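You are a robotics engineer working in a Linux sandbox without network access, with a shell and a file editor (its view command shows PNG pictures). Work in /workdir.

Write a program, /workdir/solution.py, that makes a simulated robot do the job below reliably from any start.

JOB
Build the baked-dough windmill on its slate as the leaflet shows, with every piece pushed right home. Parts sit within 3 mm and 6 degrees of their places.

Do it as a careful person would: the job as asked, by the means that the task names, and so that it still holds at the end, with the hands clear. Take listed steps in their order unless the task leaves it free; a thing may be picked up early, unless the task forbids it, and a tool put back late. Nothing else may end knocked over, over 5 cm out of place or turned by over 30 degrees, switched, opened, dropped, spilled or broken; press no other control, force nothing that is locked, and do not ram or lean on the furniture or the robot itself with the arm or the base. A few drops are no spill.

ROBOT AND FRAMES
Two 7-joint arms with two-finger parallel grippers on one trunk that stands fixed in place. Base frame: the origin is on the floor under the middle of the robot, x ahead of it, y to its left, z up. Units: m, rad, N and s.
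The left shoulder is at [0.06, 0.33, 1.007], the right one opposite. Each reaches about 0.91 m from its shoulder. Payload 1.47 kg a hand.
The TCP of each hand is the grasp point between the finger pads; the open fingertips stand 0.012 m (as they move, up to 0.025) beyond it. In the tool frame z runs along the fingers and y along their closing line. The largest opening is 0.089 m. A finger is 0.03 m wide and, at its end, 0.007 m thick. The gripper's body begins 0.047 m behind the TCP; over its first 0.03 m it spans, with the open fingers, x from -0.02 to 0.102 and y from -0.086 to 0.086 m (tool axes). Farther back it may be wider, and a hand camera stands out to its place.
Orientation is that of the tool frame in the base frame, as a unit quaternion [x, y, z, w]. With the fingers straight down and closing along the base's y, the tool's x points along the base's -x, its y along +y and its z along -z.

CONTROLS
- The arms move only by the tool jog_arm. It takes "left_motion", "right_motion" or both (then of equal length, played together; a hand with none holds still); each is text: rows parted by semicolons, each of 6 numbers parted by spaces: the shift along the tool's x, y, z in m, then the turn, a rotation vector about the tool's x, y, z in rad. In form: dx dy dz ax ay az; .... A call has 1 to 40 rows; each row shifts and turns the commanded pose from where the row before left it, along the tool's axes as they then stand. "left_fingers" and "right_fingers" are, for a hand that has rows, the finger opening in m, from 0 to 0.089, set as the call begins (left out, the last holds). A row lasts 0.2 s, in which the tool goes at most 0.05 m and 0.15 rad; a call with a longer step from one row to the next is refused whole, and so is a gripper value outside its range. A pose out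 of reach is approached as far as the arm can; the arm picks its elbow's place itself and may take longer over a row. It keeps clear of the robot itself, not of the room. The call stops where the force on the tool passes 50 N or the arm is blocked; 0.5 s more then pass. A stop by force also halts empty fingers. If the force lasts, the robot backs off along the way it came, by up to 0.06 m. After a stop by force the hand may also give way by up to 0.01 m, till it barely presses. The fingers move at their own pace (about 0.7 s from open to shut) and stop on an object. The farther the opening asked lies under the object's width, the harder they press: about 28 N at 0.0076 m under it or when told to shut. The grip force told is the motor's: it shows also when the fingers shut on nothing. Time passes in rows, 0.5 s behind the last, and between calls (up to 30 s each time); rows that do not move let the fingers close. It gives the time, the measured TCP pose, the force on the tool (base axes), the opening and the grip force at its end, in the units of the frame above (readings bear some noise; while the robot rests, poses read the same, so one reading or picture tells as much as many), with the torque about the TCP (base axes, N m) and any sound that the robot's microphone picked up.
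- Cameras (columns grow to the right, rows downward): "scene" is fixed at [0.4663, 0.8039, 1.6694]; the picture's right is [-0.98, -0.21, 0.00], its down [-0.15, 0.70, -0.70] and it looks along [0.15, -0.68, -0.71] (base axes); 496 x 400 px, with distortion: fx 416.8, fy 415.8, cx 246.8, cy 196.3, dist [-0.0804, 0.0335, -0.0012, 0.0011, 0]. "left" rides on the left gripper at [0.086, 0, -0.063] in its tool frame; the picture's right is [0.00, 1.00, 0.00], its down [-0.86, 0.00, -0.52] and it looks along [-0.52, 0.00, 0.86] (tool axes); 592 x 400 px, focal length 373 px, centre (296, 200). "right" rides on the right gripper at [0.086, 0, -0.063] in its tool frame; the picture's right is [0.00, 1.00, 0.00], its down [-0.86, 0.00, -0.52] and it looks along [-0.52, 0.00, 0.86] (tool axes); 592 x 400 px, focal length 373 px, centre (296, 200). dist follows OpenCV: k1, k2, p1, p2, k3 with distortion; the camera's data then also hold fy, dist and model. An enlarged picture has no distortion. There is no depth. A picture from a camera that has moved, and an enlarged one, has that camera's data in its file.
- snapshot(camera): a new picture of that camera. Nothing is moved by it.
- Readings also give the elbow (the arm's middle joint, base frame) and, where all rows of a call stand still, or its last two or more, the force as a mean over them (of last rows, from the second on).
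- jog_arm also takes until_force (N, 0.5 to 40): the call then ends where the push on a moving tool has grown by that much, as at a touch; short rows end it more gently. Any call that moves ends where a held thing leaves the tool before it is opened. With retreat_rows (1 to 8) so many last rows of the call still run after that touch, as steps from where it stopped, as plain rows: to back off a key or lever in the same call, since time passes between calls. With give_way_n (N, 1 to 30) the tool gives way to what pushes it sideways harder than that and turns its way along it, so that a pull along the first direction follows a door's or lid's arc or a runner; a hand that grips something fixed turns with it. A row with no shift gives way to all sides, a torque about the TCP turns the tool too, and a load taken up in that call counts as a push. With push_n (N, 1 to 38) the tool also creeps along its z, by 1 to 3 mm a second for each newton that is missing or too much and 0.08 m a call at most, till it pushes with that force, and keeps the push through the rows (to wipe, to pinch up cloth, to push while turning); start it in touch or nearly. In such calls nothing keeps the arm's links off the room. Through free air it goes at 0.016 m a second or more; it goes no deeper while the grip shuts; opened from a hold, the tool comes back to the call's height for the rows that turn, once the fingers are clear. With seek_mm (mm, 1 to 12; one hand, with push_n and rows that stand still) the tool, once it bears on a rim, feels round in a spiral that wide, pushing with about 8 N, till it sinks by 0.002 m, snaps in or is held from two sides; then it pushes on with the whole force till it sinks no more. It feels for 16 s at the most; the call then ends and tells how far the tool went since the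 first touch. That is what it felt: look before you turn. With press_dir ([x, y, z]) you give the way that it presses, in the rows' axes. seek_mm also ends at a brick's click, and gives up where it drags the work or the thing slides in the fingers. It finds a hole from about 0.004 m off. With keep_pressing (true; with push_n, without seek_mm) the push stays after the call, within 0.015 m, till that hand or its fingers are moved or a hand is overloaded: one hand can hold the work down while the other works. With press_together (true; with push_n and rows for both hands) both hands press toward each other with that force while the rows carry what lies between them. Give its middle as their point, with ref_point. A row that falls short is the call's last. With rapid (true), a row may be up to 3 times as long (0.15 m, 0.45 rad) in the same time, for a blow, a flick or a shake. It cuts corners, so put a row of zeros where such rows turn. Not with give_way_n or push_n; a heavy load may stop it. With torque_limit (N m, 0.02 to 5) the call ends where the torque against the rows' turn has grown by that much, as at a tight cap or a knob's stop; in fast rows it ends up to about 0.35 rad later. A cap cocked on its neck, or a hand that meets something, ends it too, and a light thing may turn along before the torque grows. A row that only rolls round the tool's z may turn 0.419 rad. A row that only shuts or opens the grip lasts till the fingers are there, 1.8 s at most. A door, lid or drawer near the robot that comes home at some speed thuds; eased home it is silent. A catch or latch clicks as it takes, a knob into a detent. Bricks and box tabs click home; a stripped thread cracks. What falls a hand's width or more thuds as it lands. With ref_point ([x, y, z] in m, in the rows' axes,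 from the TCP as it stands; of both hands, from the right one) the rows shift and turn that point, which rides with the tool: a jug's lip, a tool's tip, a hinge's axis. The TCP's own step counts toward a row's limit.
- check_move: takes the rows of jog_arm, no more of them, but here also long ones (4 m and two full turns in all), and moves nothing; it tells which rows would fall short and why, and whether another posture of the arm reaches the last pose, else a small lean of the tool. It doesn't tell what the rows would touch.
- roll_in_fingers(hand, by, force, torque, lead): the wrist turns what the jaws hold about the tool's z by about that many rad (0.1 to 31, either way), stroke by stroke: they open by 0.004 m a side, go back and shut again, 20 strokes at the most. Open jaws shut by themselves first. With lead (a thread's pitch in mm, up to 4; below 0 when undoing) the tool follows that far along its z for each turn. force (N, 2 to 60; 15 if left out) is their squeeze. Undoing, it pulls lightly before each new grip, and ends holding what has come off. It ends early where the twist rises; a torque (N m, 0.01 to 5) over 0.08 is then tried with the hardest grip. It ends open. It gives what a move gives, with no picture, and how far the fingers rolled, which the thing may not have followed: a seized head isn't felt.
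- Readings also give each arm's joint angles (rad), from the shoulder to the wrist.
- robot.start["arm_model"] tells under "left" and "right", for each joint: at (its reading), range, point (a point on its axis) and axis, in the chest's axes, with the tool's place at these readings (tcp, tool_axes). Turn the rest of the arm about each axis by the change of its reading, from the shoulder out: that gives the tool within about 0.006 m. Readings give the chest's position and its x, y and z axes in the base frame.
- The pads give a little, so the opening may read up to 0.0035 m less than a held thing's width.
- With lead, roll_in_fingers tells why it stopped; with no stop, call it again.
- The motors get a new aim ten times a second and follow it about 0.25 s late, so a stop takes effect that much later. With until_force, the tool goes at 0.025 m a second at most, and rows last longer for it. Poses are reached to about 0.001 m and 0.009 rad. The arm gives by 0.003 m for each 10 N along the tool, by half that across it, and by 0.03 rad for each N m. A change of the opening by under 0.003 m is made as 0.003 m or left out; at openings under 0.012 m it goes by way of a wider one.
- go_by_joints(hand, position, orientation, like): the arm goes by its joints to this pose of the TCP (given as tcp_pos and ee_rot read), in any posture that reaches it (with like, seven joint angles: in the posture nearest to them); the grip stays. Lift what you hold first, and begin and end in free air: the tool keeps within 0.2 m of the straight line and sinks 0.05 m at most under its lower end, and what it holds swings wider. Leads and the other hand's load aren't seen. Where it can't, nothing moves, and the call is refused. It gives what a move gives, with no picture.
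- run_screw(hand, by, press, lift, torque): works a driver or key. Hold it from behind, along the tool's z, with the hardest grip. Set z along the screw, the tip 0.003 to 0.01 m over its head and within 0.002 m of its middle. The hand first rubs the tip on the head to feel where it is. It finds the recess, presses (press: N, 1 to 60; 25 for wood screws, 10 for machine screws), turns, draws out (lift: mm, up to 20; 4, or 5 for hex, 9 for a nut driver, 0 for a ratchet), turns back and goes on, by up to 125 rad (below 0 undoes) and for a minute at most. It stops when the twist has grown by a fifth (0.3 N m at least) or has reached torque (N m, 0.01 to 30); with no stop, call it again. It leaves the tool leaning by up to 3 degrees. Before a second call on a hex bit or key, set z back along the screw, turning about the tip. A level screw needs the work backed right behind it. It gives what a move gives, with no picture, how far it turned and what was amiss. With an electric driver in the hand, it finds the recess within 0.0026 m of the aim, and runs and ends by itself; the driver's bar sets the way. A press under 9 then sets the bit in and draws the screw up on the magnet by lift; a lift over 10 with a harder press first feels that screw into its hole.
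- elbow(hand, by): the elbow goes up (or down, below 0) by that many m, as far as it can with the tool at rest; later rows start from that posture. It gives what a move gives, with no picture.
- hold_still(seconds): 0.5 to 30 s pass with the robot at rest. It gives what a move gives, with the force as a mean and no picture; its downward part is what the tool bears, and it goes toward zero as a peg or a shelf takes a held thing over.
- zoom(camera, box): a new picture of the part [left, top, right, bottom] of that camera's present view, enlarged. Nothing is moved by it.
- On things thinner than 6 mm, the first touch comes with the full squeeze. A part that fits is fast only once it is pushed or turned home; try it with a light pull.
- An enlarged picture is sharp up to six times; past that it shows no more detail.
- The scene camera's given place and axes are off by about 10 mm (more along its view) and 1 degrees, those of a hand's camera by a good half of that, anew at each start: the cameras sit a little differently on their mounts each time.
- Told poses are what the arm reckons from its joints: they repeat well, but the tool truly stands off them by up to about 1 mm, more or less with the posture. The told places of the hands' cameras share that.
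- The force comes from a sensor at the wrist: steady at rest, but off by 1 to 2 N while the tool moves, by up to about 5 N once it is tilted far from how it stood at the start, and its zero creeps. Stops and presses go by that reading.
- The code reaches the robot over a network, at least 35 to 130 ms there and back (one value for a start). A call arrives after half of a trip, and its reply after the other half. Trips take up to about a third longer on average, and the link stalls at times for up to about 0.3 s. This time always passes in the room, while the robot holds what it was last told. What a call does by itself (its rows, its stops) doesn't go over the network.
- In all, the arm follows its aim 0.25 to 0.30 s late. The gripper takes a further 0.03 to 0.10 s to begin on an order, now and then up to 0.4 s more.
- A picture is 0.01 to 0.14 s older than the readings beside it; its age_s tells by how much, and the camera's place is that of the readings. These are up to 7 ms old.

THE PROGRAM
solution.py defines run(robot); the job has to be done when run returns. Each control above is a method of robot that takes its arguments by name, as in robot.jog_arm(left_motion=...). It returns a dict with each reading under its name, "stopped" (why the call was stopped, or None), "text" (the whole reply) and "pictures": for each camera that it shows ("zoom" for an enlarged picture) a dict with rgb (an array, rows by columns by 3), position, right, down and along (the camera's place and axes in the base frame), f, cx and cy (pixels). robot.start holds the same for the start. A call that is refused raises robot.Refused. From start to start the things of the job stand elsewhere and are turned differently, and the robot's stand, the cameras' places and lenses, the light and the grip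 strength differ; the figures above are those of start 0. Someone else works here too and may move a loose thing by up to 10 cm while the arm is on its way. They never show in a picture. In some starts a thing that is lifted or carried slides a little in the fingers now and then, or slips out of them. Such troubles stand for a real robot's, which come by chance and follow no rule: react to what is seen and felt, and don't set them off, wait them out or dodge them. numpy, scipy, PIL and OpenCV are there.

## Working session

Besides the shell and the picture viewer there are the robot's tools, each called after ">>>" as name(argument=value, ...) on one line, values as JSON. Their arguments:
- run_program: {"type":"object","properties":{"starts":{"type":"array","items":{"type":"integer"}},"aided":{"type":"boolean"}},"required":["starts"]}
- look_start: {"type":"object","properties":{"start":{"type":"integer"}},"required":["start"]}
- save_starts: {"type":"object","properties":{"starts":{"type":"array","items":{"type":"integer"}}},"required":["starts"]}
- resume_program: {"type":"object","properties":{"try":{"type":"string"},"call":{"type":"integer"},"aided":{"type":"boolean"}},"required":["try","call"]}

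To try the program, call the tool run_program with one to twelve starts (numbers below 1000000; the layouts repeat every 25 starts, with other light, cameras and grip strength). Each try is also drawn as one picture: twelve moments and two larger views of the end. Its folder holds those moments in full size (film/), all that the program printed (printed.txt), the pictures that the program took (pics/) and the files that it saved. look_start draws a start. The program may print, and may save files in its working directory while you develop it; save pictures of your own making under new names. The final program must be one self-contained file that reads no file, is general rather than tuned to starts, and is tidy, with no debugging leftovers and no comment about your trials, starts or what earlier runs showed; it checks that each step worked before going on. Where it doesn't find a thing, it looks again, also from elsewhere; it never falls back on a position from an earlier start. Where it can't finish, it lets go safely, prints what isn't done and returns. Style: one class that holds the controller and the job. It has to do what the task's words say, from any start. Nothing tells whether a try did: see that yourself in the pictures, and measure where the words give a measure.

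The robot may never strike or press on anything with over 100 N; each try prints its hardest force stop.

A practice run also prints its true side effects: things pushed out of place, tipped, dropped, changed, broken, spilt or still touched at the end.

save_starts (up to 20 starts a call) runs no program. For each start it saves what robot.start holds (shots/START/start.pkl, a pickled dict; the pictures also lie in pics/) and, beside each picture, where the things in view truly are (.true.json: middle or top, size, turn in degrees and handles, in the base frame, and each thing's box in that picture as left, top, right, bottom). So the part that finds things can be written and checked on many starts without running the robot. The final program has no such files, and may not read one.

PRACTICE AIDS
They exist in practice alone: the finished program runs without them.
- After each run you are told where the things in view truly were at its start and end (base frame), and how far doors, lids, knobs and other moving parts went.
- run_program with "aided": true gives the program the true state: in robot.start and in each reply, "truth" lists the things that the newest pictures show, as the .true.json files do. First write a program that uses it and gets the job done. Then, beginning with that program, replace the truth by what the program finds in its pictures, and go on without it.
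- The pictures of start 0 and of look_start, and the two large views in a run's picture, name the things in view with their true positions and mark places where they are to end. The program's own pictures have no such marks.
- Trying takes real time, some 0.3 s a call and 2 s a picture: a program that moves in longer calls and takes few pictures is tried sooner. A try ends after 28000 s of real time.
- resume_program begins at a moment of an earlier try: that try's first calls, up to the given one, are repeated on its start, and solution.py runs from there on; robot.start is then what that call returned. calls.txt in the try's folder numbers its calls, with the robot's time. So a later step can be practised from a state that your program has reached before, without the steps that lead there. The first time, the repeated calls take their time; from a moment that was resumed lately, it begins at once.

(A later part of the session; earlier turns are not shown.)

```bash
cd /workdir && wc -l src/*.py dev/hooks.py && ls runs | tail -5
```

```text
   213 src/a_geom.py
    77 src/b_arm.py
   133 src/c_parts.py
   202 src/d_sight.py
   221 src/e_hunt.py
   134 src/f_plan.py
   713 src/g_main.py
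   106 dev/hooks.py
  1799 total
017_start120
017_start123
018_start1
018_start100
018_start105
```

```bash
cd /workdir && cat src/a_geom.py src/b_arm.py
```

```text
"""Builds the baked-dough windmill on its slate, in the order of the leaflet."""
from functools import lru_cache
from itertools import islice, product
from types import SimpleNamespace

import cv2
import numpy as np
from scipy.spatial import ConvexHull, KDTree
from scipy.spatial.transform import Rotation

MM = 0.001
DEG = np.pi / 180
X, Y, Z = np.eye(3)
RANDOM = np.random.default_rng(0)
cv2.setNumThreads(1)


# ---------------------------------------------------------------- poses

def pose(place=(0, 0, 0), turn=(0, 0, 0)):
    """4 x 4 poses from places and rotation vectors."""
    place, turn = np.broadcast_arrays(np.asarray(place, float), np.asarray(turn, float))
    out = np.tile(np.eye(4), (*place.shape[:-1], 1, 1))
    out[..., :3, :3] = Rotation.from_rotvec(turn.reshape(-1, 3).copy()).as_matrix().reshape(*place.shape, 3)
    out[..., :3, 3] = place
    return out


def framed(place, x, y, z):
    """A pose from its place and its three axes."""
    return pose(place, Rotation.from_matrix(np.column_stack([x, y, z])).as_rotvec())


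def at_mm(x, y, z):
    return pose(np.array([x, y, z]) * MM)


def spin(axis, degrees):
    return pose(turn=np.multiply.outer(np.radians(degrees), axis))


def shifted(frame, by):
    return pose(by) @ frame


def inv(frame):
    out = frame.copy()
    out[..., :3, :3] = frame[..., :3, :3].swapaxes(-1, -2)
    out[..., :3, 3] = -np.einsum('...ij,...j->...i', out[..., :3, :3], frame[..., :3, 3])
    return out


def apply(frame, points):
    return np.asarray(points) @ frame[..., :3, :3].swapaxes(-1, -2) + (frame[..., None, :3, 3] if frame.ndim > 2 else frame[:3, 3])


def length(vectors):
    return np.sqrt(np.einsum('...i,...i', vectors, vectors))


def unit(vectors):
    return vectors / np.maximum(length(vectors), 1e-12)[..., None]


def turn_of(frame):
    return Rotation.from_matrix(frame[..., :3, :3]).as_rotvec()


def nudged(frame, about, change):
    """Poses shifted and turned about a point by six numbers each."""
    return pose(about + change[..., :3], change[..., 3:]) @ pose(-about) @ frame


def upright(up):
    """The least turn that brings a direction to the vertical."""
    axis = np.cross(up, Z)
    return pose(turn=(unit(axis) if length(axis) > 1e-6 else X) * np.arccos(np.clip(up[2], -1, 1)))


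def levelled(frame, height):
    """A pose set upright at a height."""
    return pose([*frame[:2, 3], height], Z * np.arctan2(frame[1, 0], frame[0, 0]))


def directions(count):
    """Evenly spread unit vectors."""
    z = 1 - (2 * np.arange(count) + 1) / count
    angles = np.arange(count) * np.pi * (3 - np.sqrt(5))
    return np.column_stack([np.sqrt(1 - z * z) * np.cos(angles), np.sqrt(1 - z * z) * np.sin(angles), z])


# ---------------------------------------------------------------- shapes (given in mm)

def solid(corners, colour=None, ragged=False):
    """A convex body with its face planes and edges; a ragged one has no clean outline."""
    hull = ConvexHull(np.asarray(corners, float) * MM)
    edges = []
    for i, (face, beside) in enumerate(zip(hull.simplices, hull.neighbors)):
        for k, j in enumerate(beside):
            one, other = hull.equations[i, :3], hull.equations[j, :3]
            if j > i and one @ other < 0.9999 and not ragged:
                edges.append((*hull.points[np.delete(face, k)], one, other))
    planes = hull.equations[np.unique(hull.equations.round(5), axis=0, return_index=True)[1]]
    return SimpleNamespace(corners=hull.points[hull.vertices], planes=planes, edges=edges, colour=colour,
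                           faces=hull.points[hull.simplices], normals=hull.equations[:, :3])


def box(xs, ys, zs):
    """The corners of a box; a single number is a width about zero."""
    return np.array(list(product(*[(-s / 2, s / 2) if np.isscalar(s) else s for s in (xs, ys, zs)])), float)


def block(xs, ys, zs, colour=None):
    return solid(box(xs, ys, zs), colour)


def ring(radius, z, sides, centre=(0, 0)):
    """A circle, or a square or octagon that measures radius from its middle to its sides."""
    angles = (np.arange(sides) + 0.5) * 2 * np.pi / sides
    reach = radius / np.cos(np.pi / sides) if sides <= 8 else radius
    return np.column_stack([centre[0] + reach * np.cos(angles), centre[1] + reach * np.sin(angles), np.full(sides, z)])


def turned(profile, colour=None, sides=24, centre=(0, 0), ragged=False):
    """A convex body about the z axis, from (radius, z) pairs."""
    return solid(np.vstack([ring(r, z, sides, centre) for r, z in profile]), colour, ragged)


def slab(outline, axis, span, colour=None, ragged=False):
    """A convex outline drawn out along an axis."""
    return solid(np.vstack([np.insert(np.asarray(outline, float), axis, s, axis=1) for s in span]), colour, ragged)


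def gap_to(body, points):
    """How far points lie outside a convex body, at the least (below zero: inside)."""
    return (np.tensordot(body.planes[:, :3], points, (1, -1)).T + body.planes[:, 3]).T.max(axis=0)


def inside(solids, holes, points):
    filled = np.any([gap_to(s, points) < 0 for s in solids], axis=0)
    return filled & ~np.any([gap_to(h, points) < 0 for h in holes], axis=0) if holes else filled


def along_edge(a, b, spacing):
    count = max(1, round(length(b - a) / spacing))
    return [(*(a + (b - a) * (i + 0.5) / count), *unit(b - a)) for i in range(count)]


def shape(solids, holes=(), lines=(), spacing=2.0):
    """Solids less holes, with points along all edges and over the skin; lines are painted loops."""
    rows = np.array([(*sample, *one, *other, one @ other < 0.5) for body in (*solids, *holes)
                     for a, b, one, other in body.edges for sample in along_edge(a, b, spacing * MM)])
    angles = (np.arange(16) + 0.37) * np.pi / 8
    round_edge = np.cos(angles)[:, None] * rows[:, None, 6:9] + np.sin(angles)[:, None] * np.cross(rows[:, 3:6], rows[:, 6:9])[:, None]
    filled = inside(solids, holes, rows[:, None, :3] + 0.2 * MM * round_edge).sum(axis=1)
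    rows = rows[(filled > 0) & np.where(rows[:, 12] > 0, (filled < 16) & (filled != 8), filled <= 8)]
    painted = [(*sample, *np.zeros(6), 1) for loop in lines for a, b in zip(loop * MM, np.roll(loop, 1, axis=0) * MM)
               for sample in along_edge(a, b, spacing * MM)]
    rows = np.vstack([rows, *painted])
    skin, normals, colours = [], [], []
    for body in solids:
        areas = length(np.cross(*(body.faces[:, 1:] - body.faces[:, :1]).swapaxes(0, 1))) / 2
        picks = RANDOM.choice(len(areas), int(areas.sum() / (2 * spacing * MM) ** 2) + 4, p=areas / areas.sum())
        points = np.einsum('ni,nij->nj', RANDOM.dirichlet(np.ones(3), len(picks)), body.faces[picks])
        outward = body.normals[picks]
        bare = ~inside(solids, holes, points + 0.2 * MM * outward) & inside(solids, holes, points - 0.2 * MM * outward)
        skin.append(points[bare])
        normals.append(outward[bare])
        colours += [body.colour] * bare.sum()
    corners = np.vstack([s.corners for s in solids])
    middle = (corners.min(axis=0) + corners.max(axis=0)) / 2
    return SimpleNamespace(solids=list(solids), holes=list(holes), points=rows[:, :3], along=rows[:, 3:6], one=rows[:, 6:9],
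                           other=rows[:, 9:12], sharp=rows[:, 12] > 0, skin=np.vstack(skin), normals=np.vstack(normals),
                           colours=np.array(colours), corners=corners, feet=corners[ConvexHull(corners).vertices], middle=middle, radius=length(corners - middle).max(),
                           cloud=np.vstack([rows[::2 if spacing < 3 else 1, :3], *skin, corners]), aspects=None)


def crossing(body, points, rays, margin):
    """Where rays enter and leave a convex body."""
    slope = body.planes[:, :3] @ rays.T + 1e-12
    at = (margin - body.planes[:, 3:] - body.planes[:, :3] @ points.T) / slope
    return np.where(slope < 0, at, -np.inf).max(axis=0), np.where(slope < 0, np.inf, at).min(axis=0)


def hides(form, points, eye, margin=-0.05 * MM):
    """Which points the shape hides from the eye; all in the shape's own frame."""
    hidden = np.zeros(len(points), bool)
    rays = unit(eye - points)
    near = length(np.cross(form.middle - points, rays)) < form.radius + abs(margin)
    points, rays = points[near], rays[near]
    if len(points):
        gaps = [crossing(h, points, rays, 0.1 * MM) for h in form.holes]
        for body in form.solids:
            first, last = crossing(body, points, rays, margin)
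            first, last = np.maximum(first, 0.2 * MM), np.minimum(last, length(eye - points))
            met = last > first
            for begin, end in gaps:
                met &= ~((begin <= first) & (end >= last))
            hidden[near] |= met
    return hidden


def stances(form, alike, tilt=0.0):
    """The turns in which a shape rests on a flat top, and does so still when that is tilted by some angle."""
    filling = RANDOM.uniform(form.corners.min(axis=0), form.corners.max(axis=0), (20000, 3))
    centre = filling[inside(form.solids, form.holes, filling)].mean(axis=0)
    hull, ups = solid(form.corners / MM), []
    for plane in hull.planes:
        round_foot = apply(inv(upright(-plane[:3])), np.column_stack([ring(tilt, 0, 12)[:, :2], np.full(12, -1)]))
        feet = centre - (plane[:3] @ centre + plane[3]) * round_foot
        if gap_to(hull, feet).max() < 0.02 * MM and all((alike[:, :3, :3] @ -plane[:3] @ up).max() < np.cos(8 * DEG) for up in ups):
            ups.append(-plane[:3])
    return [upright(up) for up in ups]


# ---------------------------------------------------------------- arm

def arm_model(start, hand):
    told = start['arm_model'][hand]
    chest = framed(start['chest position'], *start['chest axes'])
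    arm = SimpleNamespace(at=np.array(told['at']), limits=np.array(told['range']), points=apply(chest, told['point']),
                          axes=unit(np.array(told['axis']) @ chest[:3, :3].T), tool=chest @ framed(told['tcp'], *told['tool_axes']))
    tool, points, axes = (part[0] for part in forward(arm, np.zeros((1, 7))))
    arm.at, arm.tool, arm.points, arm.axes = np.zeros(7), tool, points, axes
    arm.shoulder, arm.sense = points[1], np.sign(axes.sum(axis=1))
    return arm


def forward(arm, angles):
    """Tool poses, joint places and joint axes for rows of joint angles."""
    frames = np.tile(np.eye(4), (len(angles), 1, 1))
    points, axes = [], []
    for point, axis, change in zip(arm.points, arm.axes, (angles - arm.at).T):
        points.append(frames[:, :3, :3] @ point + frames[:, :3, 3])
        axes.append(frames[:, :3, :3] @ axis)
        step = np.tile(np.eye(4), (len(angles), 1, 1))
        step[:, :3, :3] = Rotation.from_rotvec(change[:, None] * axis).as_matrix()
        step[:, :3, 3] = point - step[:, :3, :3] @ point
        frames = frames @ step
    return frames @ arm.tool, np.stack(points, axis=1), np.stack(axes, axis=1)


def posture(arm, tools):
    """Elbow-up joint angles for tool poses, and the room (m) that each leaves to full stretch."""
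    upper, fore = arm.points[3] - arm.shoulder, arm.points[5] - arm.points[3]
    hand = arm.tool[:3, 3] - arm.points[5]
    long_upper, long_fore = np.linalg.norm(upper), np.linalg.norm(fore)
    along = tools[:, :3, 2]
    foot = tools[:, :3, 3] - hand[2] * along - arm.shoulder
    inward = -foot
    for _ in range(12):
        wrist = foot - hand[0] * unit(inward - along * (inward * along).sum(axis=1, keepdims=True))
        far = np.linalg.norm(wrist, axis=1)
        swing = np.arctan2(wrist[:, 1], wrist[:, 0])
        span = np.clip(far, 0.1, long_upper + long_fore - 1e-6)
        bend = np.arccos((span ** 2 - long_upper ** 2 - long_fore ** 2) / (2 * long_upper * long_fore))
        lean = np.arccos(wrist[:, 2] / far) - np.arctan2(long_fore * np.sin(bend), long_upper + long_fore * np.cos(bend))
        pitch = lean + bend - np.arctan2(fore[0], fore[2])
        forearm = Rotation.from_euler('ZY', np.column_stack([swing, pitch])).as_matrix()
        inward = -forearm[:, :, 2]
    rest = forearm.swapaxes(1, 2) @ tools[:, :3, :3] @ arm.tool[:3, :3].T
    roll = np.arctan2(rest[:, 1, 2], rest[:, 0, 2])
    flex = np.arccos(np.clip(rest[:, 2, 2], -1, 1))
    twist = np.arctan2(rest[:, 2, 1], -rest[:, 2, 0])
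    lean = lean - np.arctan2(upper[0], upper[2])
    angles = np.column_stack([swing, lean, 0 * lean, pitch - lean, roll, flex, twist]) * arm.sense
    return angles, long_upper + long_fore - far


def miss(tools, goals):
    return np.concatenate([goals[:, :3, 3] - tools[:, :3, 3], turn_of(goals[:, :3, :3] @ tools[:, :3, :3].swapaxes(1, 2))], axis=1)


def follow(arm, angles, goals):
    """One least-motion step of the joints toward the goals, as the arm itself makes it."""
    tools, points, axes = forward(arm, angles)
    rates = np.concatenate([np.cross(axes, tools[:, None, :3, 3] - points), axes], axis=2)
    pull = np.linalg.solve(rates.swapaxes(1, 2) @ rates + 1e-5 * np.eye(6), miss(tools, goals)[..., None])
    return angles + (rates @ pull)[..., 0]


def at_ease(arm, angles, goals):
    """Whether postures meet their goals well within the limits and clear of the arm's own foot."""
    tools, points, _ = forward(arm, angles)
    error = miss(tools, goals)
    wrist = points[:, 5] - arm.shoulder
    return ((np.linalg.norm(error[:, :3], axis=1) < 0.004) & (np.linalg.norm(error[:, 3:], axis=1) < 0.02)
            & np.all((angles > arm.limits[:, 0] + 0.12) & (angles < arm.limits[:, 1] - 0.12), axis=1)
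            & (angles[:, 3] < 2.75) & (angles[:, 5] > 0.15) & (angles[:, 5] < 2.7)
            & (np.linalg.norm(wrist[:, :2], axis=1) > np.where(wrist[:, 2] < 0.1, 0.2, 0.14)))
```

```bash
cd /workdir && cat src/c_parts.py
```

```text
# ---------------------------------------------------------------- the kit
# Every piece is drawn as it is mounted: z points away from its seat, y to the back of the mill.

TABLE = 0.74
HOLE = 10.5


def tab(colour):
    return solid(np.vstack([box(30, 8, (0, -6.5)), box(27, 6, (-9, -9))]), colour)


def slot(x, y, z=0, across=False):
    wide, deep = (4.6, 15.6) if across else (15.6, 4.6)
    return block((x - wide, x + wide), (y - deep, y + deep), (z - HOLE, z))


def bore(x, y, radius, z=0, depth=HOLE):
    return turned([(radius, z - depth), (radius, z)], centre=(x, y))


def rounded(wide, deep, radius):
    arc = ring(radius, 0, 24)[:, :2]
    return arc + np.sign(arc) * (np.array([wide, deep]) / 2 - radius)


def wall(wide, patches):
    return shape([block(wide - 0.8, 7.6, (0, 51.8), 'brown'), tab('brown')] + [slab(p, 1, (-4.1, 4.1), 'dark') for p in patches])


def window(x):
    return [(x - 7, 20), (x + 7, 20), (x - 7, 36), (x + 7, 36)]


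def fence():
    pickets = [slab([(x - 3.4, 0), (x + 3.4, 0), (x - 3.4, 29), (x + 3.4, 29), (x, 33.6)], 1, (-3.6, 3.6), 'gold')
               for x in np.arange(-25, 26, 12.5)]
    return shape([block(61, 8, (0, 6), 'gold'), block(61, 5.5, (18.2, 25), 'gold'), tab('gold')] + pickets)


def peg(wide, foot, colour):
    return turned([(wide / 2, foot), (wide / 2, foot + 8.5), (wide / 2 - 1.5, foot + 11)], colour, 4)


def storey(foot, socket, wide, colour):
    return shape([turned([(foot / 2 - 0.2, 0.2), (foot / 2 - 4.1, 29.8)], colour, 8), peg(wide, 29.8, colour)],
                 [block(socket + 1.2, socket + 1.2, (0.2, 12))])


def roof():
    dome = turned([(28, 0), (28, 29.8), (20, 41), (10, 47.4)], 'dark', 8)
    fan = slab(ring(18, 0, 16, (62, 30))[:, :2], 0, (-6, 6), 'brown', ragged=True)
    return shape([dome, block(14, (28, 59.6), (9.2, 23), 'dark'), fan],
                 [block(23.2, 23.2, (0, 12)), block(11.2, (-28, 16), (14.4, 25.6)), bore(0, 0, 4.5, 47.4, 15)],
                 [np.insert(ring(half, 0, 4, (0, 20))[:, :2], 1, -28.4, axis=1) for half in (6.4, 7.7)])


def sail(colour):
    solids, holes = [turned([(15.8, 0.1), (15.8, 9.9)], colour, 32), block(196, 7.5, (1.8, 8.2), colour)], [block(11.2, 11.2, (0.1, 9.9))]
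    for s in (-1, 1):
        solids.append(block((31 * s, 97 * s), (0, 28.8 * s), (2.8, 7.2), colour))
        holes += [block((s * x, s * (x + 8.8)), (s * y, s * (y + 8.8)), (2.8, 7.2)) for x in 34.8 + 12.45 * np.arange(5) for y in (4.3, 16.7)]
    return shape(solids, holes)


def piece(form, folds, grips, flips=False, sunk=None):
    """A kind of piece: its shape, the turns that leave it alike, where it may be held, how deep its foot goes into a hole."""
    alike = spin(Z, np.arange(folds) * 360 / folds)
    if flips:
        alike = np.vstack([alike, alike @ pose(form.middle) @ spin(X, 180) @ pose(-form.middle)])
    return SimpleNamespace(form=form, alike=alike, grips=grips, sunk=sunk, stances=stances(form, alike), steady=stances(form, alike, 0.17), holds=None)


def grip(axis, xs, ys, zs, cost=0.0, turns=(0,)):
    """Two opposite faces of a box that the pads may press, closing along an axis."""
    return [SimpleNamespace(axis=axis, corners=box(xs, ys, zs) * MM, cost=cost, turn=spin(Z, t)) for t in turns]


def kit():
    door = [(-12, 2), (12, 2)] + [(12 * np.cos(a), 28 + 12 * np.sin(a)) for a in np.linspace(0, np.pi, 9)]
    base = shape([slab(rounded(236, 176, 16), 2, (-12, 0), 'brown'), block(250, 190, (-22, -12), 'slate')],
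                 [slot(0, y) for y in (61, -11, -25)] + [slot(x, 25, across=True) for x in (-36, 36)]
                 + [slot(x, -70) for x in (-72, 72)] + [bore(-90, 30, 9.6), bore(90, 58, 15.6), bore(90, -2, 15.6)], spacing=3)
    step = shape([block(35.5, (-11.6, 7.6), (0, 6.6), 'gold'), block(35.5, (-2.2, 7.6), (6.6, 13.4), 'gold'), tab('gold')], spacing=1.5)
    sack = shape([turned([(13, 0), (15, 3), (15, 23), (13, 26.5), (5, 33.5)], 'flour'), turned([(7.2, 33.5), (7.2, 37)], 'dark', 16),
                  turned([(5, 36), (9.5, 42.8)], 'flour', 16)], spacing=1.5)
    sheaf = shape([turned([(9, 0), (9, 30)], 'brown'), turned([(10.5, 30), (10.5, 33)], 'dark'), turned([(9, 33), (15, 55)], 'brown'),
                   turned([(16, 55), (19.5, 62), (20, 70), (12, 73)], 'gold', 16, ragged=True)], spacing=1.5)
    finial = shape([turned([(4, 0), (4, 14)], 'gold', 16), turned([(4, 14), (8.5, 18), (8.5, 26.5), (2, 36)], 'gold')], spacing=1)
    deck = shape([turned([(28, -9), (31, -5), (31, 0)], 'gold', 4), turned([(59.8, 0), (59.8, 7)], 'gold', 8), peg(36, 7, 'gold')],
                 lines=[ring(r, 7.4, 8) for r in (54.5, 57.5)], spacing=2.5)
    axle = shape([turned([(3.5, -42), (4.9, -39.5), (4.9, 51.5), (3.5, 54)], 'brown', 4), block(17.6, 17.6, (0.2, 11.8), 'brown')], spacing=1.5)
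    cap = shape([turned([(13, 0.2), (13, 9.8)], 'brown', 32)], [block(11.2, 11.2, (0.2, 9.8))], spacing=1)
    wide_wall = grip(1, 78, 8, (0, 52)) + grip(0, 80, 6, (0, 52), 1.0)
    hub = grip(1, 1, 32, (0, 10)) + grip(1, 1, 32, (0, 10), 0.3, (-60, -45, -30, -15, 15, 30, 45, 60))
    return {
        'base': piece(base, 1, []),
        'rack': piece(shape([block(208, 199, (-14, 0), 'wood')], spacing=4), 2, []),
        'two-window wall': piece(wall(80, [window(-18), window(18)]), 2, wide_wall, sunk=0),
        'door wall': piece(wall(80, [door]), 2, wide_wall, sunk=0),
        'one-window wall': piece(wall(63, [window(0)]), 2, grip(1, 60, 8, (0, 52)) + grip(0, 62.8, 6, (0, 52), 1.0), sunk=0),
        'flour sack': piece(sack, 24, grip(1, 1, 30, (3, 23))),
        'doorstep': piece(step, 1, grip(0, 36, (-8, 7), (0, 12)) + grip(1, 34, (-12, 8), (0, 6), 0.3)
                          + grip(2, 27, (-2, 3), (-9, 14), 0.6), sunk=0),
        'wheat sheaf': piece(sheaf, 24, grip(1, 1, 39.5, (58, 71)) + grip(1, 1, 18, (2, 29), 0.5), sunk=HOLE),
        'picket fence': piece(fence(), 2, grip(1, 56, 7.5, (0, 29)) + grip(0, 62, 6, (0, 24), 1.0), sunk=0),
        'gallery deck': piece(deck, 4, grip(1, 34, 36, (7, 15.5)) + grip(1, 56, 62, (-5, 0), 1.5)),
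        'large storey': piece(storey(72, 36, 30, 'brown'), 4, grip(1, 28, 30, (30, 38.5)) + grip(1, 26, 71, (1, 12), 1.5)),
        'medium storey': piece(storey(64, 30, 25, 'brown'), 4, grip(1, 23, 25, (30, 38.5)) + grip(1, 23, 63, (1, 12), 1.5)),
        'small storey': piece(storey(56, 25, 22, 'brown'), 4, grip(1, 20, 22, (30, 38.5)) + grip(1, 20, 55, (1, 12), 1.5)),
        'roof': piece(roof(), 1, grip(0, 56, 23, (0, 30))),
        'finial': piece(finial, 24, grip(1, 1, 17, (18, 27)), sunk=HOLE),
        'axle': piece(axle, 4, grip(1, 16, 18, (0, 12)), flips=True),
        'dark sail': piece(sail('dark'), 2, hub),
        'light sail': piece(sail('gold'), 2, hub),
        'hub cap': piece(cap, 4, grip(1, 1, 26, (0, 10), 0, range(0, 90, 15)), flips=True),
    }


def leaflet():
    """The pieces in their order: each with what carries it, its seat on that, and how far (mm) it goes in."""
    across = spin(Z, 90)
    return [('two-window wall', 'base', at_mm(0, 61.5, 0), 9), ('door wall', 'base', at_mm(0, -11.5, 0), 9),
            ('one-window wall', 'base', at_mm(-36.3, 25, 0) @ across, 52), ('one-window wall', 'base', at_mm(36.3, 25, 0) @ across, 52),
            ('flour sack', 'base', at_mm(90, 58, -HOLE), HOLE), ('flour sack', 'base', at_mm(90, -2, -HOLE), HOLE),
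            ('doorstep', 'base', at_mm(0, -25, 0), 9), ('wheat sheaf', 'base', at_mm(-90, 30, -HOLE), HOLE),
            ('picket fence', 'base', at_mm(-72, -70, 0), 9), ('picket fence', 'base', at_mm(72, -70, 0), 9),
            ('gallery deck', 'base', at_mm(0, 25, 52), 9), ('large storey', 'gallery deck', at_mm(0, 0, 7), 11),
            ('medium storey', 'large storey', at_mm(0, 0, 30), 11), ('small storey', 'medium storey', at_mm(0, 0, 30), 11),
            ('roof', 'small storey', at_mm(0, 0, 30), 11), ('finial', 'roof', at_mm(0, 0, 33.5), 14),
            ('axle', 'roof', at_mm(0, -28, 20) @ spin(X, 90), 42), ('dark sail', 'axle', at_mm(0, 0, 12), 42),
            ('light sail', 'axle', at_mm(0, 0, 22) @ across, 32), ('hub cap', 'axle', at_mm(0, 0, 32), 22)]
```

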